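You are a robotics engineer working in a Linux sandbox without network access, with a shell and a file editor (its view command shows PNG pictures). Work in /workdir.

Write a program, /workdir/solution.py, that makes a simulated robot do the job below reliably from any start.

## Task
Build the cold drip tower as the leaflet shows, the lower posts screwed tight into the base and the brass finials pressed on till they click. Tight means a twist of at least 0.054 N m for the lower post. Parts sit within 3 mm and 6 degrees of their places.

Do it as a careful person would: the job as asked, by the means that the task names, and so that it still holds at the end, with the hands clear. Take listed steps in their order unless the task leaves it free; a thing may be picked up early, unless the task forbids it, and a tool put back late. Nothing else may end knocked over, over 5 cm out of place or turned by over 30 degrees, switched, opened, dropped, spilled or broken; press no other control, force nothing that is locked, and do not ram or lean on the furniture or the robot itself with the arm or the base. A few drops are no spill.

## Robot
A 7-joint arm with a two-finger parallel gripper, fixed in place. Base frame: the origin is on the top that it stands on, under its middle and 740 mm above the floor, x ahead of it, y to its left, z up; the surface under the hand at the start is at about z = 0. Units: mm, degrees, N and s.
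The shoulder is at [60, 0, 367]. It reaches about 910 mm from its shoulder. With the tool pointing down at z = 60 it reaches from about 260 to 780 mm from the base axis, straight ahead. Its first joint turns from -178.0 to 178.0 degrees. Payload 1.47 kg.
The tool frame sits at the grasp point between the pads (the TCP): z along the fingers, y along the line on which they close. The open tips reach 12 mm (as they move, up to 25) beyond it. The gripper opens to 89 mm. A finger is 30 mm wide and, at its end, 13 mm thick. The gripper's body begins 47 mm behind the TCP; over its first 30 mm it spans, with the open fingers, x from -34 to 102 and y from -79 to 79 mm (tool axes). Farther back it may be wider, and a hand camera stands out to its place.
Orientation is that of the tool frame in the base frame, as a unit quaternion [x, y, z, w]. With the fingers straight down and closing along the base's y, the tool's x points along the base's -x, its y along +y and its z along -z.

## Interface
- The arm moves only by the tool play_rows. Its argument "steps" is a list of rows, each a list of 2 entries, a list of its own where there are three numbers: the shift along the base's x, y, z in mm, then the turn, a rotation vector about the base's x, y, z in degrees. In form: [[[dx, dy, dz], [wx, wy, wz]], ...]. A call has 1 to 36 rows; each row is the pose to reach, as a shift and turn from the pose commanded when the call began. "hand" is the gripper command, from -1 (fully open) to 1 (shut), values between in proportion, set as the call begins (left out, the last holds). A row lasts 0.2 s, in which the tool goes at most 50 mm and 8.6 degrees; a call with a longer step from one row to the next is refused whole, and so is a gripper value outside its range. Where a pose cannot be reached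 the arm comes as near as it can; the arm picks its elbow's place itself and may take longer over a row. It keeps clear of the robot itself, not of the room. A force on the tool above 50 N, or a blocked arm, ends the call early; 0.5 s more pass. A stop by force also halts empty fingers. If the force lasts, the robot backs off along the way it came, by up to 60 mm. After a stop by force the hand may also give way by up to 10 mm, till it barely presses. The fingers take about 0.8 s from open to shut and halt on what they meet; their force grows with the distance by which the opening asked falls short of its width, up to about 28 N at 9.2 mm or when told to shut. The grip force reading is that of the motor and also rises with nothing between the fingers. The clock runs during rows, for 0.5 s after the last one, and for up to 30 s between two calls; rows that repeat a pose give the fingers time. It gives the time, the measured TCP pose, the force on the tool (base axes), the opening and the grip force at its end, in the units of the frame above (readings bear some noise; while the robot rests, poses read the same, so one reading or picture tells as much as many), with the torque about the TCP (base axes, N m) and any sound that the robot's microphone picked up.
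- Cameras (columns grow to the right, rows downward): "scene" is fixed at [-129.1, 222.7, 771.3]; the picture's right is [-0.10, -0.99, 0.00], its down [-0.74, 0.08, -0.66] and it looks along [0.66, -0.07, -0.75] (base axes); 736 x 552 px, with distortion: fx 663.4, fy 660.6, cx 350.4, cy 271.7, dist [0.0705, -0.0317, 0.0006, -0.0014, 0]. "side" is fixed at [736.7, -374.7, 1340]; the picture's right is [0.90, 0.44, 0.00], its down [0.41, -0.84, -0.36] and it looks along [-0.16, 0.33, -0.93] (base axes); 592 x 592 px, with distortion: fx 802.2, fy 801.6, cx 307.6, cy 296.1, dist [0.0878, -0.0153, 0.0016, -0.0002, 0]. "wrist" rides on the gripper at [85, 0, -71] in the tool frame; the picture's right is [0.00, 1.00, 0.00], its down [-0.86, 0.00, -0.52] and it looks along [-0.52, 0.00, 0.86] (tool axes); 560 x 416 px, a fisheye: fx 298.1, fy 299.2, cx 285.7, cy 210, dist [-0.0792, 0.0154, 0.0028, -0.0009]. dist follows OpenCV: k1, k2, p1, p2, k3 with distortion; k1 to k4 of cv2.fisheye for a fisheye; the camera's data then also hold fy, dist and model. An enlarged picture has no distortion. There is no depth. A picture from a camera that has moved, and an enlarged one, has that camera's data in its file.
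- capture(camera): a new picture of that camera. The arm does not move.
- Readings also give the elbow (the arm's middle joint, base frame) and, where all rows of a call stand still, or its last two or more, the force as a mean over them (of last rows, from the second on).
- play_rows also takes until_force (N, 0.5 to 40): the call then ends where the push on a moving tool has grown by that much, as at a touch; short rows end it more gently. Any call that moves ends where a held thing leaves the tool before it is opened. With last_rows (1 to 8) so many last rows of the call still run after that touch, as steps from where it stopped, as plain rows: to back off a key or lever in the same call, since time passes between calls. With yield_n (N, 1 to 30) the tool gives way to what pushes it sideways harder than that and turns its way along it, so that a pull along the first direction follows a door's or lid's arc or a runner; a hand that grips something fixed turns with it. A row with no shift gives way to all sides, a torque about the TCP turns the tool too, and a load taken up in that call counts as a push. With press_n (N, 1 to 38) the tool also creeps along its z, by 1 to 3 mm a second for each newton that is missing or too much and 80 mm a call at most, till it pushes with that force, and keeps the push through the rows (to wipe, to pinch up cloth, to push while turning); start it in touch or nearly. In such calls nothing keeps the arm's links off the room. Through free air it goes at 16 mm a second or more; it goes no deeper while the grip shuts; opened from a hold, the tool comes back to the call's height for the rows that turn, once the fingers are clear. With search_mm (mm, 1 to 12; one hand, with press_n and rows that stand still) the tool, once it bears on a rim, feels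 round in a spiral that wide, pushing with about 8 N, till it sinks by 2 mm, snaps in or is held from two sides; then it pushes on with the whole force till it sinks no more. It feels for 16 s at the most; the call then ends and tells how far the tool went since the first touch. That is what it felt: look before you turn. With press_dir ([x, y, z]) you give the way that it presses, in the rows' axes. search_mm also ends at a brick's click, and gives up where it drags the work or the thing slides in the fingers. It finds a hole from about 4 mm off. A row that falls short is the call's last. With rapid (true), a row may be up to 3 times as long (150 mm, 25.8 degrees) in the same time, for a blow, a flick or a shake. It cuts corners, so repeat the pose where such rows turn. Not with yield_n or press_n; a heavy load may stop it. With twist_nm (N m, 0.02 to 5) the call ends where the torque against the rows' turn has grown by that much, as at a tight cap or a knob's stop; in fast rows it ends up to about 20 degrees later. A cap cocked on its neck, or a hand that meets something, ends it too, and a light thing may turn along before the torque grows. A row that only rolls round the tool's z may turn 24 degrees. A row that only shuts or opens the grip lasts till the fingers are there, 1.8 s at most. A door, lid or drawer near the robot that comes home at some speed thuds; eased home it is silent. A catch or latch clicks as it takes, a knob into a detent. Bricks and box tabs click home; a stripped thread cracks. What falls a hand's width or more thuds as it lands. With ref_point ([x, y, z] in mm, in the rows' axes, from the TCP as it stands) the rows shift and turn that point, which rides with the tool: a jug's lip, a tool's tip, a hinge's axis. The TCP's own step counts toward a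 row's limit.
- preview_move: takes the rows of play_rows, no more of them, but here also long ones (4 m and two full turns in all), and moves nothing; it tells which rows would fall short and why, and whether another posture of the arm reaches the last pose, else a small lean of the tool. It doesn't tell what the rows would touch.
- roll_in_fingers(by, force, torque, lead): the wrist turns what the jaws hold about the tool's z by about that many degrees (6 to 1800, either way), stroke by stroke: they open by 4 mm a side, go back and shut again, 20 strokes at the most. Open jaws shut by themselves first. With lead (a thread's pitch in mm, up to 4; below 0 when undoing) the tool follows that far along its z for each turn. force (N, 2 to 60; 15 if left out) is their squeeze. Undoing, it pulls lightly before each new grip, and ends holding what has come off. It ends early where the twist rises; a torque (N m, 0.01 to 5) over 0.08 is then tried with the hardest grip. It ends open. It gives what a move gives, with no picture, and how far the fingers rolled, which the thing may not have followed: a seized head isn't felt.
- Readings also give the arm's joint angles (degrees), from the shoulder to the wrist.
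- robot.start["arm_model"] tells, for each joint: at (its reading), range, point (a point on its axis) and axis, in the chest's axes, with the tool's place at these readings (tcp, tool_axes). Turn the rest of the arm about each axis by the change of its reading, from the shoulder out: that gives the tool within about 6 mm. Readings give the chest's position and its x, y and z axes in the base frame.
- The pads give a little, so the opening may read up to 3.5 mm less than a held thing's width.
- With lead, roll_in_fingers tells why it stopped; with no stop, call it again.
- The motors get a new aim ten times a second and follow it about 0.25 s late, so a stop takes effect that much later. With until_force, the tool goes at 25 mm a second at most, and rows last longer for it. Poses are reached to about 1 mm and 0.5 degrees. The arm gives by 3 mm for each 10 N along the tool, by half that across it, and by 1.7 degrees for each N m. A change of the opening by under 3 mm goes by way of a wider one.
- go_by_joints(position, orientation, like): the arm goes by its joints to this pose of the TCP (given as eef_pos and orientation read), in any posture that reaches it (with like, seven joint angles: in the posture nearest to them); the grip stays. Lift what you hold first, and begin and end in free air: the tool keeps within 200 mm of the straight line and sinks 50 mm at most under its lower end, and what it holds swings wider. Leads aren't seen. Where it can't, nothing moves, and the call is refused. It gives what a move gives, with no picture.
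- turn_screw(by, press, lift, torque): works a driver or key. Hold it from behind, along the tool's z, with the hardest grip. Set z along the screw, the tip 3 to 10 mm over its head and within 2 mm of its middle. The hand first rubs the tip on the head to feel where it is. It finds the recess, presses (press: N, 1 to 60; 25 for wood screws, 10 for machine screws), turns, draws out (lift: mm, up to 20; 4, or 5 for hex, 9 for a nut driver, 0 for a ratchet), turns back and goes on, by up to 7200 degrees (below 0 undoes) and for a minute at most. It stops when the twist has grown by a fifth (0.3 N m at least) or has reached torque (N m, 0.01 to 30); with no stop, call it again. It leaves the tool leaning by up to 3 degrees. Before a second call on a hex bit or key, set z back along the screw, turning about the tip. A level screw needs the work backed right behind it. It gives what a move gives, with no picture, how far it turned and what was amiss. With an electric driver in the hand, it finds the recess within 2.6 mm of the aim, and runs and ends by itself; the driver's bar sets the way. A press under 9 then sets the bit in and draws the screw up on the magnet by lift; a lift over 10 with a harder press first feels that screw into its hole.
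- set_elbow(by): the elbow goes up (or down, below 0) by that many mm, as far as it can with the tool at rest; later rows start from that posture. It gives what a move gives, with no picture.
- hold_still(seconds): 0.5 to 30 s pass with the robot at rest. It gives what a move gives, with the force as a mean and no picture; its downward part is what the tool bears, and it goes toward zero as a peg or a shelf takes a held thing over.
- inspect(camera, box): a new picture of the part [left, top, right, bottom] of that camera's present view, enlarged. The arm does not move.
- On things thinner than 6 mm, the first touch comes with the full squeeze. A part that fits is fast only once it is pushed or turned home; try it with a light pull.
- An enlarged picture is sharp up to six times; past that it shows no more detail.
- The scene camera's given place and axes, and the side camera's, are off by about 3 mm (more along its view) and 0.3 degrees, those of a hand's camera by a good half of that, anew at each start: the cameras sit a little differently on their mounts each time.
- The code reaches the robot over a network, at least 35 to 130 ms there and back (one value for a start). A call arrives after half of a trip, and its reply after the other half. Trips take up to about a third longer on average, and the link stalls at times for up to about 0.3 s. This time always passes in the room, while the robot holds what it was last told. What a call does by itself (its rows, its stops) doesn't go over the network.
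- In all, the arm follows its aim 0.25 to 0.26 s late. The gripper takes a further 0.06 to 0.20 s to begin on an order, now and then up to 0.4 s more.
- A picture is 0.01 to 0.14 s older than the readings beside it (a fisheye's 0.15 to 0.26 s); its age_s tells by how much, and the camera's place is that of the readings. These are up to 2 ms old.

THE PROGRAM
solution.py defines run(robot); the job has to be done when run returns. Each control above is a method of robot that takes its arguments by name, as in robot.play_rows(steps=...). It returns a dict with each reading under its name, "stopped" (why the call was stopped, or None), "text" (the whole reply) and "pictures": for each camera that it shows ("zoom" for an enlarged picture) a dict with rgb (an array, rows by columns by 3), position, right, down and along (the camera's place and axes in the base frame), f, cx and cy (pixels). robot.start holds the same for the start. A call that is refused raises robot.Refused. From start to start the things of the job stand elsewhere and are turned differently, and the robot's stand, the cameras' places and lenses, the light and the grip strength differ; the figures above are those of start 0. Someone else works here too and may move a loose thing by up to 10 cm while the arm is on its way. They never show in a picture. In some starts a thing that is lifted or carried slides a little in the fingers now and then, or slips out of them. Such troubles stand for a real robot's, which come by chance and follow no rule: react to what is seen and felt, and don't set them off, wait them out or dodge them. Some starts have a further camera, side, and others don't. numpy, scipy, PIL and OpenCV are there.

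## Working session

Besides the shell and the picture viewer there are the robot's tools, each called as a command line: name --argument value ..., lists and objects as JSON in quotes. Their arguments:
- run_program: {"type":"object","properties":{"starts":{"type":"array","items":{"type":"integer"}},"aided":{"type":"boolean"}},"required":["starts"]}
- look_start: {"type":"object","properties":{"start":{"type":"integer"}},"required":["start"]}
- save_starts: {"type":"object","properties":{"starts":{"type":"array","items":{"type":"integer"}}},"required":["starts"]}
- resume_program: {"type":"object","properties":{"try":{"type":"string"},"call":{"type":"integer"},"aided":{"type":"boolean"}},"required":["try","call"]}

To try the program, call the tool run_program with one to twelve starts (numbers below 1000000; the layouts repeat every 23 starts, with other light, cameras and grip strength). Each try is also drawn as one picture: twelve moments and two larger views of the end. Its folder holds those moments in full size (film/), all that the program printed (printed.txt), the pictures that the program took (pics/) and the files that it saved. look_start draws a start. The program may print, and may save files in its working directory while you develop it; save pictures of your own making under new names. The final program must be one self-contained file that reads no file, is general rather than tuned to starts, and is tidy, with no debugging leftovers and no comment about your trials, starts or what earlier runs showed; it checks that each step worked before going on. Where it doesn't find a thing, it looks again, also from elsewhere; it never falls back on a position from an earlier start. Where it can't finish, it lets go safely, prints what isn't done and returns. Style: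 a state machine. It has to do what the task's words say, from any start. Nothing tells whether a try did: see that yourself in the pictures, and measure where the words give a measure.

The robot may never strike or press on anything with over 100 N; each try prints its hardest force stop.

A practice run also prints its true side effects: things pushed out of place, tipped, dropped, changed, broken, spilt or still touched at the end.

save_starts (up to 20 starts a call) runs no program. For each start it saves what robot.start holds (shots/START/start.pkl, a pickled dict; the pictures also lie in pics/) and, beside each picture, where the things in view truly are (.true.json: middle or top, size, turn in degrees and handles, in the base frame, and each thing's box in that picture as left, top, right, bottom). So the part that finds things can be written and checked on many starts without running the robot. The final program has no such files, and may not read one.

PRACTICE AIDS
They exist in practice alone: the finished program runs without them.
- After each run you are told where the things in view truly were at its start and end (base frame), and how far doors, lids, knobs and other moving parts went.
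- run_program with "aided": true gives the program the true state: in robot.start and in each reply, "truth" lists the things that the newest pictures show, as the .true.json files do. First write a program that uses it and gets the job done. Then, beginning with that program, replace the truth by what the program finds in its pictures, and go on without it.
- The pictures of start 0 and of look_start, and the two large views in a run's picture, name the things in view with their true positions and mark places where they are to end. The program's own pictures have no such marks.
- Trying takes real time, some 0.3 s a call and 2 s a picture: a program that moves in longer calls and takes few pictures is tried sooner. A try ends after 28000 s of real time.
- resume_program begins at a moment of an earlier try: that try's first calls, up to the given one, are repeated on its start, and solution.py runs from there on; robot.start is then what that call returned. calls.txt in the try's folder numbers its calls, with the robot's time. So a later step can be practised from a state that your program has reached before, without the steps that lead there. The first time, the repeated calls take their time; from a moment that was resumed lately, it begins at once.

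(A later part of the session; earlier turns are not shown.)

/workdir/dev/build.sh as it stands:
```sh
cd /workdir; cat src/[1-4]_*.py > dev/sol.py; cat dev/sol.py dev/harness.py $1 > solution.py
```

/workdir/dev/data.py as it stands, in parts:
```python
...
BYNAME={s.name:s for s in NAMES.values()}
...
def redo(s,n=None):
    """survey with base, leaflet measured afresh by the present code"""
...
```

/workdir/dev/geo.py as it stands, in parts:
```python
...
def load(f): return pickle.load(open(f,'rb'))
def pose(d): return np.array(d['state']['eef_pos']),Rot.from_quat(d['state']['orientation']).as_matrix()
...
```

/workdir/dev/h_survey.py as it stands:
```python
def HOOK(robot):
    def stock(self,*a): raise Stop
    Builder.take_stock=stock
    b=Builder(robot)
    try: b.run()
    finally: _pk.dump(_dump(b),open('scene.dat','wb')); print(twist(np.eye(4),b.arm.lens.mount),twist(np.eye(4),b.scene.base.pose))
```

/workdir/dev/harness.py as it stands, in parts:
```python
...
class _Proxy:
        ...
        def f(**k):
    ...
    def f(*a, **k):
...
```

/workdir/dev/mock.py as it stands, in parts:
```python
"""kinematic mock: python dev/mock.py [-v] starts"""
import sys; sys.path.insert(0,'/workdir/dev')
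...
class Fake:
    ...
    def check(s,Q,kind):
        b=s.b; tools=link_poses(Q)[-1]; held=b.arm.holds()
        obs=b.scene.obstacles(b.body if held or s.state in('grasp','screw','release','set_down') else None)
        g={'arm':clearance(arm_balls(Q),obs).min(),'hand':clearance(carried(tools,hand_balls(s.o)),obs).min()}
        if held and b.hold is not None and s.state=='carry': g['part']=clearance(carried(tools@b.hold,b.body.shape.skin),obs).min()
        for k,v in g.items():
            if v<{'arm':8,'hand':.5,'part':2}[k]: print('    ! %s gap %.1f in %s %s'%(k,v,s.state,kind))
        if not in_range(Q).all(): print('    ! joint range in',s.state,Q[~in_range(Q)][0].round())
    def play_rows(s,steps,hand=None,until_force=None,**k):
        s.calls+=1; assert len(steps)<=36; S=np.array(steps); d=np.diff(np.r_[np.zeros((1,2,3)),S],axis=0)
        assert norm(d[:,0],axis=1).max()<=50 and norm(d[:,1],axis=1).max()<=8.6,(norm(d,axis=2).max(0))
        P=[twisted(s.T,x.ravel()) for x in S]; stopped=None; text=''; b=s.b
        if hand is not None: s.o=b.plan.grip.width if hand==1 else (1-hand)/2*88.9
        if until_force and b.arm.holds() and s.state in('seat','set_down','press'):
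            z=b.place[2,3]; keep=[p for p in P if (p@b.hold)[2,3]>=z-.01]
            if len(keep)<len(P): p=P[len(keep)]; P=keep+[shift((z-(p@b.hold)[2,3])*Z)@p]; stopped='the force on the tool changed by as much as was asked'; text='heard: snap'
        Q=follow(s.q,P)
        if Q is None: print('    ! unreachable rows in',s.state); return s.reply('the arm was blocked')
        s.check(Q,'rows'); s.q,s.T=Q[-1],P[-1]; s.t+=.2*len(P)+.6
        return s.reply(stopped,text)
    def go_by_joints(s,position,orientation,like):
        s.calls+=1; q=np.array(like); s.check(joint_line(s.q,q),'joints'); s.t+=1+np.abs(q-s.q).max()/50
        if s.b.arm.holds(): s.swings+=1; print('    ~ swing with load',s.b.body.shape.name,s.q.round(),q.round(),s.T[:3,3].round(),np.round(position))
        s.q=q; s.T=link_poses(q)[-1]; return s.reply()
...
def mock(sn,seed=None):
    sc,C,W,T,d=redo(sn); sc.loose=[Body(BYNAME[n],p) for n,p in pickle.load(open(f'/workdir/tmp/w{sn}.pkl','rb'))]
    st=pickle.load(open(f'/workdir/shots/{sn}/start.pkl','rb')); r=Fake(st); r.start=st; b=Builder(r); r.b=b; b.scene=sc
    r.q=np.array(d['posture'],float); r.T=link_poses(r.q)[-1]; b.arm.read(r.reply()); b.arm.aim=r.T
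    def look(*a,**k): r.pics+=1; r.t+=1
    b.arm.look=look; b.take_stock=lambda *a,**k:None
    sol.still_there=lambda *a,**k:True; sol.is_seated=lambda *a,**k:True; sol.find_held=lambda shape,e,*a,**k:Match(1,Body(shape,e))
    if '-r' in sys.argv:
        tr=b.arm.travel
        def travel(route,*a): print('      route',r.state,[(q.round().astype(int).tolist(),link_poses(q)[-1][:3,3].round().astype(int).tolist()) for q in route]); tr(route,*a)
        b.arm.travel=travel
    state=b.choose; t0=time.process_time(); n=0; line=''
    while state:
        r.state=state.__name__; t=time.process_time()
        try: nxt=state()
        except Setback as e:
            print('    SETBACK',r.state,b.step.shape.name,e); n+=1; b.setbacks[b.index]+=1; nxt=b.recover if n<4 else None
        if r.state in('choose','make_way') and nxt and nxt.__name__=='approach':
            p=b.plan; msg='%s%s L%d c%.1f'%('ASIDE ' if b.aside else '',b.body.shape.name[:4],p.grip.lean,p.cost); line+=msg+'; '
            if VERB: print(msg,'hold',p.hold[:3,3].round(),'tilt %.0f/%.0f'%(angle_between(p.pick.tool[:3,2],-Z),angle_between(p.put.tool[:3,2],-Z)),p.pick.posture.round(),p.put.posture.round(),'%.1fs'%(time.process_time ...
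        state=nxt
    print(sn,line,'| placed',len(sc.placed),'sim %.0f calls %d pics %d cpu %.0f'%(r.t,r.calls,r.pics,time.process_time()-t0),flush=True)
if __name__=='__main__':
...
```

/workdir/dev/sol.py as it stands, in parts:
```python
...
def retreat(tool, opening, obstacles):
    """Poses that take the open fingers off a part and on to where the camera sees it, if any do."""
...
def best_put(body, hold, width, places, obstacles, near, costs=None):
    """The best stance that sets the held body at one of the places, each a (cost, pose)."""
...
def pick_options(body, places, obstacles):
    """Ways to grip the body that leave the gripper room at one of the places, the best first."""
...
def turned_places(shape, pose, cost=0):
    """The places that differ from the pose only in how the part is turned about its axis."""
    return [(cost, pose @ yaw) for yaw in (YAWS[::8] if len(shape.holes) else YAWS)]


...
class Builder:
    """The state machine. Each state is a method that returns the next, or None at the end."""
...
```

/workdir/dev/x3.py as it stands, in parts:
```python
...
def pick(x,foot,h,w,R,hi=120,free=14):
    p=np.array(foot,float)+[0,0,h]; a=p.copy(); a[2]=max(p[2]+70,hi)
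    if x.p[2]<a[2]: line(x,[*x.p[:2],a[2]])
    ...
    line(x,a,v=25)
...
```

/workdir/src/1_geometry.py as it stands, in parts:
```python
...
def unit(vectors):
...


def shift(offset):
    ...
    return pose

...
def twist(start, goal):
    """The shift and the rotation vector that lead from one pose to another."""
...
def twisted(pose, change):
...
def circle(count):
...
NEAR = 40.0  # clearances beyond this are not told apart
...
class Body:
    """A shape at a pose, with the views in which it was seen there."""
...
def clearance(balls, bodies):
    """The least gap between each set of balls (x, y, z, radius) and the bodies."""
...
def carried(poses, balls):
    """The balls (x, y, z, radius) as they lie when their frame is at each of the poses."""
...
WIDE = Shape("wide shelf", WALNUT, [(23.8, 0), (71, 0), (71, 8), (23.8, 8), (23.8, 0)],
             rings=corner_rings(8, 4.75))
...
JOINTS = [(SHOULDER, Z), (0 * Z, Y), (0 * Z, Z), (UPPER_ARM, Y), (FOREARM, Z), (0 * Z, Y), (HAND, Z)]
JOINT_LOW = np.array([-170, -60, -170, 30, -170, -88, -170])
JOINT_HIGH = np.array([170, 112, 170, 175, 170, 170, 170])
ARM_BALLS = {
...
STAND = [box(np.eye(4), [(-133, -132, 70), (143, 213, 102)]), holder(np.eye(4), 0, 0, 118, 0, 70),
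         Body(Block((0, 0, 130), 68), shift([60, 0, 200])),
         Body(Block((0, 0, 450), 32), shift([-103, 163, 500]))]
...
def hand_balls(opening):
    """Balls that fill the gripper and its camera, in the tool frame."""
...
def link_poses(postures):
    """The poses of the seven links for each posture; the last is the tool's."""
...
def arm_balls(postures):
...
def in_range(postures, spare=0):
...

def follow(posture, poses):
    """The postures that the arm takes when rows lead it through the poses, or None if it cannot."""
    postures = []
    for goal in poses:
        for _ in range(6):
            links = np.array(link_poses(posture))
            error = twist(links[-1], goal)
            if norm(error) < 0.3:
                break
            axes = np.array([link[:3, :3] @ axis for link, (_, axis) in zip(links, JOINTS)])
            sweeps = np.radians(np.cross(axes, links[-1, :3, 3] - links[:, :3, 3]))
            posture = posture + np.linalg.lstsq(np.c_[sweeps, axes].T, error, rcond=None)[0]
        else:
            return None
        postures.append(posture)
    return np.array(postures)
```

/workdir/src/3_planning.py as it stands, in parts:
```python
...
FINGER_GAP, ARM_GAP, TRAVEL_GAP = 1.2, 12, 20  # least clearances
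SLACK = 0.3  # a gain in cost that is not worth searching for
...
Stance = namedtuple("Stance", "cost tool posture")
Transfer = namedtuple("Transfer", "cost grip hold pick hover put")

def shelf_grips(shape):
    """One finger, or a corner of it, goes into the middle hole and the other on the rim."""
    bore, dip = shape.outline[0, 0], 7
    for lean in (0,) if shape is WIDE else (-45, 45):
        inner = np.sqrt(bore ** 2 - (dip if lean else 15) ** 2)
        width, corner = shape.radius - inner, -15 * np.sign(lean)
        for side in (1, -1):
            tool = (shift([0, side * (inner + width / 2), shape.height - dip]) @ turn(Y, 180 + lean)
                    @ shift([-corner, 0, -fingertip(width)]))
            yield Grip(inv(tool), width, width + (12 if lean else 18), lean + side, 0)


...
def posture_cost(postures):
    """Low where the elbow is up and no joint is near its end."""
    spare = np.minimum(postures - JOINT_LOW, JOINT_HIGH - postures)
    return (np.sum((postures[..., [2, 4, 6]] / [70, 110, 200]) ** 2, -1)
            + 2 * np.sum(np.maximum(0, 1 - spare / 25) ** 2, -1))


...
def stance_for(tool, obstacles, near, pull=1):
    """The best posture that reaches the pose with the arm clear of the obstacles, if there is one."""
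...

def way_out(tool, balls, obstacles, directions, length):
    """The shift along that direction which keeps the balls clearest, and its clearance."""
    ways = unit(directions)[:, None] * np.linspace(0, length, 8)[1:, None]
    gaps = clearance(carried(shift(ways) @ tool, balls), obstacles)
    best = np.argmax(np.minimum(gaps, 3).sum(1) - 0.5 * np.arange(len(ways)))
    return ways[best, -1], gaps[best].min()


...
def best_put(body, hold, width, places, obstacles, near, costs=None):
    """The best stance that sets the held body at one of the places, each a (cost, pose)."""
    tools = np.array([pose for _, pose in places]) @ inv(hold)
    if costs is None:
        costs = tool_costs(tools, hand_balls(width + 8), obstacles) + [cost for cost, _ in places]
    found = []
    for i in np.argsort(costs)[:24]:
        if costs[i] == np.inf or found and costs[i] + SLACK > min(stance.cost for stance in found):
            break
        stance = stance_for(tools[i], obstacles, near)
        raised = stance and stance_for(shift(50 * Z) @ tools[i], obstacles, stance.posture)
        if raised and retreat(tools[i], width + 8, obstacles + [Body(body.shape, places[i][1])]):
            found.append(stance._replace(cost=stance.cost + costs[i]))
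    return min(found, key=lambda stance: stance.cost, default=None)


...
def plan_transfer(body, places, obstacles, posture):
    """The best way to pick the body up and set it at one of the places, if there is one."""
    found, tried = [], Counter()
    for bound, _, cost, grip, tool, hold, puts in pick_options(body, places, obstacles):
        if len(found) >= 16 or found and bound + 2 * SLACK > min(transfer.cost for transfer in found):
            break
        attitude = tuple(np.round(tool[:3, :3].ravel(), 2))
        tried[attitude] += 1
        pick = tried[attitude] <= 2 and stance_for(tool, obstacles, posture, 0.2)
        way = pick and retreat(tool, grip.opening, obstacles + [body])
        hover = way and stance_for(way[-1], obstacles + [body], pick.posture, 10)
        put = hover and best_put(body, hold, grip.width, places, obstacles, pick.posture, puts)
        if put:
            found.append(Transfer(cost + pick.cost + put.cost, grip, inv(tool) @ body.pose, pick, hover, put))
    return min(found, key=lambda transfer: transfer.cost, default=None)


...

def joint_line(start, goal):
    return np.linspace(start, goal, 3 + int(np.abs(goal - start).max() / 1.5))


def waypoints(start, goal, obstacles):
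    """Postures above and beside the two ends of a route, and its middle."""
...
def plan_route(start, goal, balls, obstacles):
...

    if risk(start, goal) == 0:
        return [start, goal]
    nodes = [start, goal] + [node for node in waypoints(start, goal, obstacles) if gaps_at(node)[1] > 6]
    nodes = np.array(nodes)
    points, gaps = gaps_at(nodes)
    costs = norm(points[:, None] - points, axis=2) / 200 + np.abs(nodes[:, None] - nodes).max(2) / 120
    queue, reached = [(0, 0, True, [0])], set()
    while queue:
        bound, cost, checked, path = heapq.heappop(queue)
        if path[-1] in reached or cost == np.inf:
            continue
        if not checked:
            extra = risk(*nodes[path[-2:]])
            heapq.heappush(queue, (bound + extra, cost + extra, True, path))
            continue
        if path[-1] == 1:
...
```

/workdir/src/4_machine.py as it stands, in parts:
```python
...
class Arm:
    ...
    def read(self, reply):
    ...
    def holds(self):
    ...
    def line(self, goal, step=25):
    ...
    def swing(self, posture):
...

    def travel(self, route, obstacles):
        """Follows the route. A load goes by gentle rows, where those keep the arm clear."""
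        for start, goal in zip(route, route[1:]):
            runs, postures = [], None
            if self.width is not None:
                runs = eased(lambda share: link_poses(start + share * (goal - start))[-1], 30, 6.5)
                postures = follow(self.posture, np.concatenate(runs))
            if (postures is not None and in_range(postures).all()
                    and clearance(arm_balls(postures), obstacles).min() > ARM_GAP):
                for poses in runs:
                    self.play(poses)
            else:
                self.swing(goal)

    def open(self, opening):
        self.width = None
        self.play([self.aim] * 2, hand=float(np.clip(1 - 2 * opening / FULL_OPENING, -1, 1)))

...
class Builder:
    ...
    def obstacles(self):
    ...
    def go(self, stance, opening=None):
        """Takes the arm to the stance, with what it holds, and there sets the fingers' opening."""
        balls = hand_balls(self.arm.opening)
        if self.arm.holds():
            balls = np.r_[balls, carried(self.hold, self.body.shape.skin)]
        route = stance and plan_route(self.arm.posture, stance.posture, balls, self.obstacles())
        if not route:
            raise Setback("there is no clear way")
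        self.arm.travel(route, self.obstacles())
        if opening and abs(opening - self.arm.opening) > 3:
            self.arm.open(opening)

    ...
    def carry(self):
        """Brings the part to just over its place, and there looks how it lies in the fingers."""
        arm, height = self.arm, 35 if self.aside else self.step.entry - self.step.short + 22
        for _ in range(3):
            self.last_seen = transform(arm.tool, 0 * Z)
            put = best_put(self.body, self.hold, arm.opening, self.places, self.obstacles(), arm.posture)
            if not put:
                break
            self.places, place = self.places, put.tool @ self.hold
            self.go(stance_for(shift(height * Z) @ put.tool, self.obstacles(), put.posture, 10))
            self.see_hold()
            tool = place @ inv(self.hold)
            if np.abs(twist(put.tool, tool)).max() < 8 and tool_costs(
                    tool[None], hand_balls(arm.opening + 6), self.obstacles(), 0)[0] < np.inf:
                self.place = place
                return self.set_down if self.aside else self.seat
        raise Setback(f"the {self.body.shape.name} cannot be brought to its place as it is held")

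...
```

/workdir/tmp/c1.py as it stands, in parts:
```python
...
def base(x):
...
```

```bash
cd /workdir; python - <<'E'
p='src/1_geometry.py'; s=open(p).read()
s=s.replace("JOINT_HIGH = np.array([170, 112, 170, 175, 170, 170, 170])","JOINT_HIGH = np.array([170, 112, 170, 180, 170, 170, 170])")
a=s.index('def follow(')
s=s[:a]+'''def follow(posture, goal):
    """The postures that the arm passes when rows lead it straight to the goal, or None if they cannot."""
    start = link_poses(posture)[-1]
    change, postures = twist(start, goal), [posture]
    for share in np.linspace(0, 1, 2 + int(max(norm(change[:3]) / 20, norm(change[3:]) / 5)))[1:]:
        for _ in range(6):
            links = np.array(link_poses(posture))
            error = twist(links[-1], twisted(start, share * change))
            if norm(error) < 0.5:
                break
            axes = np.array([link[:3, :3] @ axis for link, (_, axis) in zip(links, JOINTS)])
            sweeps = np.radians(np.cross(axes, links[-1, :3, 3] - links[:, :3, 3]))
            posture = posture + np.linalg.lstsq(np.c_[sweeps, axes].T, error, rcond=None)[0]
        if norm(error) >= 0.5 or not in_range(posture) or np.abs(posture - postures[-1]).max() > 20:
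            return None
        postures.extend(np.linspace(postures[-1], posture, 4)[1:])
    return np.array(postures)

'''
open(p,'w').write(s)
p='src/3_planning.py'; s=open(p).read()
s=s.replace("for lean in (0,) if shape is WIDE else (-45, 45):","for lean in (0, -45, 45) if shape is WIDE else (-45, 45):")
s=s.replace("width + (12 if lean else 18), lean + side, 0)","width + (12 if lean else 18), lean, abs(lean) / 30)")
s=s.replace('''    spare = np.minimum(postures - JOINT_LOW, JOINT_HIGH - postures)
    return (np.sum((postures[..., [2, 4, 6]] / [70, 110, 200]) ** 2, -1)
            + 2 * np.sum(np.maximum(0, 1 - spare / 25) ** 2, -1))''','''    spare = np.minimum(postures - JOINT_LOW, JOINT_HIGH - postures) / [25, 25, 25, 10, 25, 25, 30]
    return np.sum((postures[..., [2, 4, 6]] / [70, 110, 200]) ** 2, -1) + 2 * np.sum((1 - spare).clip(0) ** 2, -1)''')
s=s.replace('''def way_out(''','''def stance_after(stance, goal, obstacles):
    """The stance that the arm comes to when rows lead it straight to the goal, if it stays clear."""
    postures = follow(stance.posture, goal)
    if postures is None or clearance(arm_balls(postures), obstacles).min() < ARM_GAP - 2:
        return None
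    return Stance(stance.cost, goal, postures[-1])


def way_out(''')
s=s.replace("raised = stance and stance_for(shift(50 * Z) @ tools[i], obstacles, stance.posture)","raised = stance and stance_after(stance, shift(50 * Z) @ tools[i], obstacles)")
s=s.replace("hover = way and stance_for(way[-1], obstacles + [body], pick.posture, 10)","hover = way and stance_after(pick, way[-1], obstacles)")
a=s.index('def joint_line(')
s=s[:a]+'''def waypoints(ends, obstacles):
    """Stances above and beside the two ends of a route, and its middle."""
    middle = (ends[0].posture + ends[1].posture) / 2
    for end in (*ends, Stance(0, link_poses(middle)[-1], middle)):
        outward = unit(end.tool[:3, 3] * [1, 1, 0])
        inward, sideways = 0.4 * (480 - end.tool[:3, 3] @ outward) * outward, np.cross(Z, outward)
        offsets = [up * Z + aside for up in (40, 100, 170, 250, 340) for aside in (0 * Z, inward, -140 * sideways)]
        offsets += [up * Z + aside for up in (20, 120) for aside in 50 * circle(6)]
        for offset in offsets:
            if end.tool[2, 3] + offset[2] < 480:
                yield stance_for(shift(offset) @ end.tool, obstacles, end.posture, 10)


def plan_route(posture, goal, balls, obstacles, laden):
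    """Legs from the posture to the goal, or None. A load goes by rows wherever it can."""
    def gaps_at(postures):
        tools = link_poses(postures)[-1]
        everything = np.concatenate([arm_balls(postures) + [0, 0, 0, 4], carried(tools, balls)], -2)
        return tools[..., :3, 3], clearance(everything, obstacles)

    def try_leg(start, leg):
        """The posture after the leg, and a cost for how much closer than is safe it comes to things."""
        count = 3 + int(np.abs(leg.stance.posture - start).max())
        postures = follow(start, leg.stance.tool) if leg.by_rows else np.linspace(start, leg.stance.posture, count)
        if postures is None:
            return start, np.inf
        points, gaps = gaps_at(postures)
        way = np.r_[0, np.cumsum(norm(np.diff(points, axis=0), axis=1))]
        eased_off = np.minimum(gaps[0] + 0.15 * way, gaps[-1] + 0.15 * (way[-1] - way)) - 1.5
        bow = norm(points - np.linspace(points[0], points[-1], len(points)), axis=1).max()
        sag = points[[0, -1], 2].min() - points[:, 2].min()
        if np.any(gaps < np.minimum(eased_off, 4 if leg.by_rows else 10)) or bow > 170 or sag > 35:
            return start, np.inf
        risk = np.max(np.minimum(eased_off, TRAVEL_GAP) - gaps, initial=0) / (3 if leg.by_rows else 1.5)
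        return postures[-1], risk + max(0, posture_cost(postures[-1]) - posture_cost(leg.stance.posture) - 0.5)

    if try_leg(posture, Leg(goal, laden))[1] == 0:
        return [Leg(goal, laden)]
    ends = [Stance(0, link_poses(posture)[-1], posture), goal]
    nodes = ends + [node for node in waypoints(ends, obstacles) if node and gaps_at(node.posture)[1] > 6]
    postures = np.array([node.posture for node in nodes])
    points, gaps = gaps_at(postures)
    costs = norm(points[:, None] - points, axis=2) / 200 + np.abs(postures[:, None] - postures).max(2) / 120
    queue, reached, order = [(0, 0, 0, True, 0, posture, [])], set(), itertools.count(1)
    while queue and len(reached) < 25:
        bound, _, cost, checked, node, at, legs = heapq.heappop(queue)
        if node in reached or cost == np.inf:
            continue
        if not checked:
            at, extra = try_leg(at, legs[-1])
            heapq.heappush(queue, (bound + extra, next(order), cost + extra, True, node, at, legs))
        elif node == 1:
            return legs
        else:
            reached.add(node)
            for i, by_rows in itertools.product(set(range(len(nodes))) - reached, (False, True)):
                so_far = (cost + costs[node, i] + 0.5 + (i > 1) * max(0, TRAVEL_GAP - gaps[i]) / 4
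                          + (by_rows != laden) * (6 if laden else 1))
                heapq.heappush(queue, (so_far + 1.5 * costs[i, 1], next(order), so_far, False, i, at,
                                       legs + [Leg(nodes[i], by_rows)]))
    return None

'''
s=s.replace('Transfer = namedtuple(','Leg = namedtuple("Leg", "stance by_rows")\nTransfer = namedtuple(')
open(p,'w').write(s)
p='src/4_machine.py'; s=open(p).read()
a=s.index('    def travel(self, route, obstacles):'); b=s.index('    def open(self, opening):')
s=s[:a]+'''    def travel(self, route):
        for stance, by_rows in route:
            if by_rows:
                self.line(stance.tool, 30)
            else:
                self.swing(stance.posture)

'''+s[b:]
s=s.replace('''        route = stance and plan_route(self.arm.posture, stance.posture, balls, self.obstacles())''','''        route = stance and plan_route(self.arm.posture, stance, balls, self.obstacles(), self.arm.holds())''')
s=s.replace("self.arm.travel(route, self.obstacles())","self.arm.travel(route)")
s=s.replace("self.go(stance_for(shift(height * Z) @ put.tool, self.obstacles(), put.posture, 10))","self.go(stance_after(put, shift(height * Z) @ put.tool, self.obstacles()))")
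s=s.replace("self.places, place = self.places, put.tool @ self.hold","place = put.tool @ self.hold")
open(p,'w').write(s)
p='dev/mock.py'; s=open(p).read()
s=s.replace("Q=follow(s.q,P)\n","Q=[s.q]\n        for p in P:\n            f=follow(Q[-1],p)\n            if f is None: Q=None; break\n            Q.append(f[-1])\n        Q=Q and np.array(Q)\n")
s=s.replace("s.check(joint_line(s.q,q),'joints')","s.check(np.linspace(s.q,q,80),'joints')")
s=s.replace("[(q.round().astype(int).tolist(),link_poses(q)[-1][:3,3].round().astype(int).tolist()) for q in route]); tr(route,*a)","r.q.round().astype(int).tolist(),[('R' if m else 'J',q.posture.round().astype(int).tolist(),q.tool[:3,3].round().astype(int).tolist()) for q,m in route]); tr(route,*a)")
open(p,'w').write(s)
E
sh dev/build.sh dev/h_survey.py; export OMP_NUM_THREADS=1; (timeout 570 python dev/mock.py 0 2 4 6 10 > tmp/o1 2>&1 &); timeout 570 python dev/mock.py 11 17 19 20 > tmp/o2 2>&1; sleep 5; cut -c1-420 tmp/o1 tmp/o2
```

```text
    SETBACK carry upper post there is no clear way
    ! unreachable rows in set_down
    SETBACK set_down upper post the arm was blocked
    SETBACK carry upper post there is no clear way
    SETBACK carry upper post there is no clear way
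0 cara L0 c0.5; lowe L0 c0.2; lowe L0 c0.3; lowe L0 c0.6; wide L-45 c3.2; grou L0 c0.4; filt L0 c4.0; spre L0 c2.0; uppe L0 c0.2; uppe L0 c0.5;  | placed 9 sim 493 calls 125 pics 29 cpu 83
    SETBACK carry lower post there is no clear way
    ! hand gap -0.8 in recover rows
    ! hand gap -27.7 in recover rows
    ! hand gap -52.3 in recover rows
    ! hand gap -27.0 in recover rows
    ! hand gap -15.8 in recover rows
    SETBACK carry lower post the water glass cannot be brought to its place as it is held
    ! hand gap -5.6 in recover rows
    ! hand gap -47.9 in recover rows
    ! hand gap -47.9 in recover rows
    ! hand gap -47.9 in recover rows
    ! hand gap -26.2 in recover rows
    ! hand gap -9.9 in search joints
    SETBACK make_way lower post the lower post cannot be gripped
    SETBACK make_way lower post the lower post cannot be gripped
2 cara L0 c0.5; lowe L0 c0.2; lowe L0 c0.3; lowe L0 c0.5; ASIDE wate L45 c3.2; ASIDE spre L0 c1.7; ASIDE fini L0 c2.7; ASIDE fini L0 c1.5; ASIDE fini L0 c1.5; ASIDE fini L0 c1.5; ASIDE fini L0 c1.5; ASIDE fini L0 c1.5;  | placed 3 sim 564 calls 184 pics 55 cpu 122
    SETBACK carry lower post there is no clear way
    ! hand gap 0.1 in recover rows
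    ! hand gap -27.9 in recover rows
    ! hand gap -52.3 in recover rows
    ! hand gap -27.6 in recover rows
    ! hand gap -15.2 in recover rows
    ! unreachable rows in set_down
    SETBACK set_down lower post the arm was blocked
    SETBACK carry lower post there is no clear way
    SETBACK carry lower post there is no clear way
4 cara L0 c0.4; lowe L0 c0.2; lowe L0 c0.3; lowe L0 c0.3; ASIDE fini L-75 c6.1; ASIDE filt L0 c1.1; ASIDE fini L0 c2.3;  | placed 3 sim 359 calls 91 pics 24 cpu 61
    ! arm gap -0.6 in release rows
The tower is built.
6 cara L0 c0.4; lowe L0 c0.2; lowe L0 c0.3; lowe L0 c0.3; wide L0 c0.7; grou L0 c0.5; filt L30 c4.2; spre L-15 c4.4; uppe L0 c0.2; uppe L0 c0.4; uppe L0 c0.6; narr L45 c5.5; fini L0 c2.1; fini L0 c2.9; fini L15 c4.2; valv L0 c2.2; wate L0 c0.6; lid L45 c5.0;  | placed 18 sim 713 calls 230 pics 54 cpu 104
    SETBACK carry lower post there is no clear way
    ! hand gap -0.3 in recover rows
    ! hand gap -27.8 in recover rows
    ! hand gap -51.8 in recover rows
    ! hand gap -27.1 in recover rows
    ! hand gap -15.5 in recover rows
    SETBACK make_way lower post the lower post cannot be gripped
    SETBACK make_way lower post the lower post cannot be gripped
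    SETBACK make_way lower post the lower post cannot be gripped
10 cara L0 c0.3; lowe L0 c0.2; lowe L0 c0.3; lowe L0 c0.6; ASIDE fini L0 c2.1; ASIDE fini L0 c1.6; ASIDE fini L0 c1.6; ASIDE fini L0 c1.6; ASIDE fini L0 c1.6; ASIDE fini L0 c1.6; ASIDE fini L0 c1.6; ASIDE fini L0 c1.6; ASIDE fini L0 c1.6;  | placed 3 sim 582 calls 200 pics 64 cpu 120
    SETBACK carry upper post there is no clear way
    ! arm gap -8.0 in release rows
The tower is built.
11 cara L0 c0.5; lowe L0 c0.2; lowe L0 c0.3; lowe L0 c0.6; wide L0 c0.7; grou L0 c0.8; filt L30 c4.3; spre L-15 c3.0; uppe L0 c0.2; uppe L0 c0.4; uppe L0 c0.6; uppe L0 c0.5; narr L45 c5.5; fini L0 c2.1; fini L-15 c2.4; fini L-90 c7.7; valv L0 c2.2; wate L0 c0.7; lid L45 c6.8;  | placed 18 sim 759 calls 251 pics 59 cpu 162
    SETBACK carry upper post there is no clear way
    ! arm gap 6.3 in set_down rows
    ! arm gap 6.3 in search joints
    SETBACK carry upper post there is no clear way
The tower is built.
17 cara L0 c0.4; lowe L0 c0.2; lowe L0 c0.3; lowe L0 c0.6; wide L0 c0.7; grou L-75 c4.7; filt L0 c4.0; spre L-15 c3.1; uppe L0 c0.2; uppe L0 c0.4; uppe L0 c0.6; uppe L0 c0.4; uppe L0 c1.0; narr L45 c5.5; fini L0 c1.8; fini L0 c1.9; fini L30 c4.7; valv L15 c5.1; wate L60 c6.5; lid L0 c1.6;  | placed 18 sim 808 calls 269 pics 64 cpu 204
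The tower is built.
19 cara L0 c0.3; lowe L0 c0.2; lowe L0 c0.3; lowe L0 c0.6; wide L0 c0.7; grou L0 c0.6; filt L0 c3.9; spre L-15 c3.0; uppe L0 c0.2; uppe L0 c0.4; uppe L0 c0.6; narr L45 c5.5; fini L0 c1.7; fini L0 c2.4; fini L0 c2.2; valv L0 c2.3; wate L0 c0.6; lid L30 c4.5;  | placed 18 sim 706 calls 229 pics 54 cpu 95
```

```bash
cd /workdir; python - <<'E'
p='dev/mock.py'; s=open(p).read()
s=s.replace("n+=1; b.setbacks[b.index]+=1; nxt=b.recover if n<4 else None","n+=1; b.setbacks[b.index]+=1; nxt=b.recover if n<4 and '-s' not in sys.argv else None")
s=s.replace("    print(sn,line,'| placed'","    mock.b=b\n    print(sn,line,'| placed'")
open(p,'w').write(s)
E
cat > tmp/d1.py <<'E'
import sys; sys.path.insert(0,'dev'); sys.argv+=['-s']
from mock import *
g=Builder.go
def go(self,stance,*a):
    go.last=stance; return g(self,stance,*a)
Builder.go=go
mock(int(sys.argv[1])); b=mock.b; a=b.arm; st=go.last
print(a.posture.round(),a.tool[:3,3].round(),st and (st.posture.round(),st.tool[:3,3].round()))
obs=b.obstacles(); put=best_put(b.body,b.hold,a.opening,b.places,obs,a.posture); print(put.posture.round(),put.tool[:3,3])
balls=np.r_[hand_balls(a.opening),carried(b.hold,b.body.shape.skin)]
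for T,q in ((a.tool,a.posture),(st.tool,st.posture)) if st else ():
    print(sorted([(round(float(clearance(carried(T,balls),[o])),1),getattr(o.shape,'name','box')) for o in obs])[:3],clearance(arm_balls(q),obs))
E
python tmp/d1.py 2 | cut -c1-200;  python tmp/d1.py 0 | cut -c1-200
```

```text
    SETBACK carry lower post there is no clear way
2 cara L0 c0.5; lowe L0 c0.2; lowe L0 c0.3; lowe L0 c0.5;  | placed 3 sim 238 calls 40 pics 10 cpu 11
[ 26.   6.   3. 144.  -0.  30. -61.] [405. 192. 149.] (array([ -3.,  26.,   2., 114.,  -1.,  40., -60.]), array([590.,  -9., 149.]))
[ -3.  29.   2. 115.  -1.  36. -60.] [590.02  -8.81 119.76]
[(29.1, 'holder'), (34.5, 'grounds glass'), (40.0, 'base')] 40.0
[(22.0, 'base'), (23.1, 'carafe'), (40.0, 'box')] 40.0
    SETBACK carry upper post there is no clear way
0 cara L0 c0.5; lowe L0 c0.2; lowe L0 c0.3; lowe L0 c0.6; wide L-45 c3.2; grou L0 c0.4; filt L0 c4.0; spre L0 c2.0; uppe L0 c0.2; uppe L0 c0.5;  | placed 9 sim 477 calls 119 pics 28 cpu 55
[24. 39. -6. 97.  6. 45. 30.] [624. 192. 129.] (array([-18.,  -1.,  17., 133.,   0.,  48.,  14.]), array([489.,  -9., 243.]))
[-18.   3.  17. 135.  -2.  42.  15.] [489.07  -8.78 204.97]
[(26.9, 'holder'), (29.0, 'upper post'), (34.6, 'water glass')] 40.0
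[(22.5, 'lower post'), (23.8, 'spreader'), (24.1, 'grounds glass')] 40.0
```

```bash
cd /workdir; python - <<'E'
p='src/3_planning.py'; s=open(p).read()
s=s.replace('''        count = 3 + int(np.abs(leg.stance.posture - start).max())
        postures = follow(start, leg.stance.tool) if leg.by_rows else np.linspace(start, leg.stance.posture, count)
        if postures is None:
''','''        if leg.by_rows:
            tool = link_poses(start)[-1]
            samples = [twisted(tool, share * twist(tool, leg.stance.tool)) for share in np.linspace(0.15, 0.85, 6)]
            blocked = clearance(carried(np.array(samples), balls), obstacles).min() < 0
            postures = None if blocked else follow(start, leg.stance.tool)
        else:
            postures = np.linspace(start, leg.stance.posture, 3 + int(np.abs(leg.stance.posture - start).max()))
        if postures is None or gaps_at(postures[2:-1:9])[1].min(initial=NEAR) < 0:
''')
s=s.replace('''    if try_leg(posture, Leg(goal, laden))[1] == 0:
        return [Leg(goal, laden)]
    ends = [Stance(0, link_poses(posture)[-1], posture), goal]
''','''    ends = [Stance(0, link_poses(posture)[-1], posture), goal]
    for legs in plain_routes(ends, obstacles, laden):
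        at, cost = posture, 0
        for leg in legs:
            at, cost = try_leg(at, leg) if cost < SLACK else (at, cost)
        if cost < SLACK:
            return legs
''')
s=s.replace('''def waypoints(ends''','''def plain_routes(ends, obstacles, laden):
    """The straight route, and then ever higher ones that go up, across and down."""
    yield [Leg(ends[1], laden)]
    heights = [end.tool[2, 3] for end in ends]
    for level in np.arange(max(heights), 440, 35):
        raised = [stance_after(end, shift((level - height) * Z) @ end.tool, obstacles)
                  for end, height in zip(ends, heights) if level > height]
        if all(raised):
            yield [Leg(stance, laden) for stance in raised + ends[1:]]


def waypoints(ends''')
s=s.replace("while queue and len(reached) < 25:","while queue:")
open(p,'w').write(s)
E
sh dev/build.sh dev/h_survey.py; export OMP_NUM_THREADS=1; (timeout 570 python dev/mock.py -s 0 2 4 6 10 > tmp/o1 2>&1 &); timeout 570 python dev/mock.py -s 11 17 19 20 > tmp/o2 2>&1; sleep 45; cut -c1-420 tmp/o1 tmp/o2
```

```text
    ! unreachable rows in release
    SETBACK release narrow shelf the arm was blocked
0 cara L0 c0.5; lowe L0 c0.2; lowe L0 c0.3; lowe L0 c0.6; wide L-45 c3.2; grou L0 c0.4; filt L0 c4.0; spre L0 c2.0; uppe L0 c0.2; uppe L0 c0.5; uppe L0 c0.6; narr L45 c4.6;  | placed 11 sim 553 calls 156 pics 35 cpu 40
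    ! unreachable rows in release
    SETBACK release narrow shelf the arm was blocked
2 cara L0 c0.5; lowe L0 c0.2; lowe L0 c0.3; lowe L0 c0.5; wide L-45 c3.2; grou L0 c0.5; filt L0 c4.0; spre L0 c2.0; uppe L0 c0.2; uppe L0 c0.5; uppe L0 c0.6; narr L-45 c4.7;  | placed 11 sim 554 calls 153 pics 35 cpu 22
    ! unreachable rows in release
    SETBACK release grounds glass the arm was blocked
4 cara L0 c0.4; lowe L0 c0.2; lowe L0 c0.3; lowe L0 c0.3; wide L-45 c3.2; grou L-75 c4.5;  | placed 5 sim 388 calls 74 pics 17 cpu 10
    ! arm gap -0.6 in release rows
The tower is built.
6 cara L0 c0.4; lowe L0 c0.2; lowe L0 c0.3; lowe L0 c0.3; wide L0 c0.7; grou L0 c0.5; filt L30 c4.2; spre L-15 c4.4; uppe L0 c0.3; uppe L0 c0.4; uppe L0 c0.6; narr L45 c5.5; fini L0 c2.1; fini L0 c2.9; fini L15 c4.2; valv L0 c2.2; wate L0 c0.6; lid L45 c5.0;  | placed 18 sim 730 calls 234 pics 54 cpu 75
    ! unreachable rows in release
    SETBACK release narrow shelf the arm was blocked
10 cara L0 c0.3; lowe L0 c0.2; lowe L0 c0.3; lowe L0 c0.6; wide L-45 c3.2; grou L0 c0.6; filt L0 c3.9; spre L0 c2.1; uppe L0 c0.2; uppe L0 c0.4; uppe L0 c0.6; narr L45 c4.6;  | placed 11 sim 549 calls 152 pics 35 cpu 48
    ! arm gap 0.6 in release rows
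The tower is built.
11 cara L0 c0.5; lowe L0 c0.2; lowe L0 c0.3; lowe L0 c0.6; wide L0 c0.7; grou L0 c0.8; filt L30 c4.3; spre L-15 c3.0; uppe L0 c0.2; uppe L0 c0.4; uppe L0 c0.6; narr L45 c5.5; fini L0 c2.1; fini L-15 c2.4; fini L-90 c7.7; valv L0 c2.2; wate L0 c0.7; lid L45 c6.8;  | placed 18 sim 739 calls 239 pics 54 cpu 66
The tower is built.
17 cara L0 c0.4; lowe L0 c0.2; lowe L0 c0.3; lowe L0 c0.6; wide L0 c0.7; grou L-75 c4.7; filt L0 c4.0; spre L-15 c3.1; uppe L0 c0.2; uppe L0 c0.4; uppe L0 c0.4; narr L45 c5.5; fini L0 c1.8; fini L0 c1.9; fini L30 c4.7; valv L15 c5.1; wate L60 c6.5; lid L0 c1.6;  | placed 18 sim 744 calls 238 pics 54 cpu 90
The tower is built.
19 cara L0 c0.3; lowe L0 c0.2; lowe L0 c0.3; lowe L0 c0.6; wide L0 c0.7; grou L0 c0.6; filt L0 c3.9; spre L-15 c3.0; uppe L0 c0.2; uppe L0 c0.4; uppe L0 c0.6; narr L45 c5.5; fini L0 c1.7; fini L0 c2.4; fini L0 c2.2; valv L0 c2.3; wate L0 c0.6; lid L30 c4.5;  | placed 18 sim 724 calls 234 pics 54 cpu 71
    ! unreachable rows in release
    SETBACK release narrow shelf the arm was blocked
20 cara L0 c0.5; lowe L0 c0.2; lowe L0 c0.3; lowe L0 c0.6; wide L-45 c3.2; grou L0 c0.6; filt L30 c4.2; spre L0 c2.9; uppe L0 c0.3; uppe L0 c0.5; uppe L0 c0.5; narr L45 c4.6;  | placed 11 sim 555 calls 154 pics 35 cpu 56
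```

```bash
cd /workdir; cat > tmp/d2.py <<'E'
import sys; sys.path.insert(0,'dev')
from data import *
sn=2; sc,C,W,T,d=redo(sn); sc.loose=[Body(BYNAME[n],p) for n,p in pickle.load(open(f'/workdir/tmp/w{sn}.pkl','rb')) if n not in('carafe','lower post')]
body=[b for b in sc.loose if b.shape is WIDE][0]; obs=sc.obstacles(body); places=turned_places(WIDE,sc.base.pose@shift(108*Z)); q0=np.array([6,20,0,115,0,45,0.])
for i,(bound,_,cost,grip,tool,hold,puts) in enumerate(pick_options(body,places,obs)):
    if i>14: break
    pick=stance_for(tool,obs,q0,.2); way=pick and retreat(tool,grip.opening,obs+[body]); h=way and stance_after(pick,way[-1],obs)
    print('%.1f'%bound,grip.lean,tool[:3,3].round(),pick and (round(pick.cost,1),pick.posture.round()),bool(way),h and h.posture.round())
E
python tmp/d2.py
```

```text
0.0 0 [294.  10.  48.] (np.float64(0.4), array([  6.,  13., -15., 171., -38.,  -5., -60.])) True None
0.0 0 [294.  10.  48.] (np.float64(0.4), array([ -2.,  13.,  15., 171.,  38.,  -5.,  65.])) True None
0.0 0 [293.  22.  48.] (np.float64(0.4), array([  1.,  13.,  16., 171.,  42.,  -6.,  50.])) True None
0.0 0 [293.  22.  48.] (np.float64(0.5), array([  9.,  13., -16., 171., -41.,  -6., -70.])) True None
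0.0 0 [293.  -1.  48.] (np.float64(0.4), array([  4.,  13., -16., 171., -42.,  -6., -45.])) True None
0.0 0 [293.  -1.  48.] (np.float64(0.5), array([ -5.,  13.,  17., 171.,  41.,  -6.,  75.])) True None
0.0 0 [288.  33.  48.] (np.float64(0.4), array([  2.,  13.,  18., 171.,  46.,  -6.,  35.])) True None
0.0 0 [288.  33.  48.] (np.float64(0.5), array([ 13.,  14., -19., 170., -50.,  -6., -75.])) True None
0.0 0 [288. -12.  48.] (np.float64(0.4), array([  3.,  13., -19., 171., -46.,  -6., -30.])) True None
0.0 0 [288. -12.  48.] (np.float64(0.7), array([-10.,  14.,  21., 171.,  50.,  -6.,  80.])) True None
0.0 0 [249.  55.  48.] (np.float64(1.2), array([ 52.,  15., -13., 166., 105.,   3., -65.])) True None
0.0 0 [249. -34.  48.] (np.float64(1.3), array([ -42.,   15.,    8.,  166., -109.,    2.,   75.])) True None
0.0 0 [261.  53.  48.] (np.float64(1.0), array([ 33.,  15.,   3., 165., 101.,  -1., -50.])) True None
0.0 0 [261. -33.  48.] (np.float64(1.1), array([ -39.,   15.,    7.,  165., -102.,    2.,   55.])) True None
0.0 0 [281. -21.  48.] (np.float64(0.5), array([  4.,  14., -25., 171., -55.,  -7., -10.])) True None
```

```bash
cd /workdir; cat > tmp/d3.py <<'E'
import sys; sys.path.insert(0,'dev')
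from data import *
for q in ([6,13,-15,171,-38,-5,-60.],[-3.8,11.6,2.0,174.0,3.5,-5.6,-65.5]):
    q=np.array(q); T=link_poses(q)[-1]; print(T[:3,3])
    for dz in range(10,150,10):
        f=follow(q,shift(dz*Z)@T)
        if f is None: print('none'); break
        q=f[-1]; print(dz,q.round(),clearance(arm_balls(q),STAND).round())
E
python tmp/d3.py
```

```text
[296.16   6.    48.39]
10 [ -2.   9.  -7. 172. -38.  -1. -61.] 40.0
20 [-15.   5.   7. 173. -30.   2. -67.] 40.0
none
[289.66 -11.23  48.24]
10 [ -4.   8.   2. 175.   4.  -2. -66.] 40.0
20 [ -3.   4.   1. 175.   4.   1. -66.] 40.0
30 [ -0.  -1.  -2. 176.   0.   4. -63.] 40.0
40 [ -0.  -5.  -3. 176.  -1.   8. -62.] 40.0
50 [ -1.  -9.  -3. 177.  -2.  12. -62.] 40.0
60 [ -1. -13.  -3. 177.  -2.  15. -62.] 40.0
70 [ -1. -16.  -3. 177.  -2.  19. -62.] 40.0
80 [ -1. -20.  -2. 177.  -2.  23. -62.] 40.0
90 [ -1. -24.  -2. 177.  -2.  27. -62.] 40.0
100 [ -1. -27.  -2. 177.  -2.  30. -62.] 40.0
110 [ -1. -30.  -2. 176.  -2.  34. -62.] 40.0
120 [ -1. -33.  -2. 176.  -2.  37. -62.] 40.0
130 [ -1. -35.  -2. 175.  -2.  40. -62.] 40.0
140 [ -1. -38.  -2. 174.  -2.  43. -62.] 38.0
```

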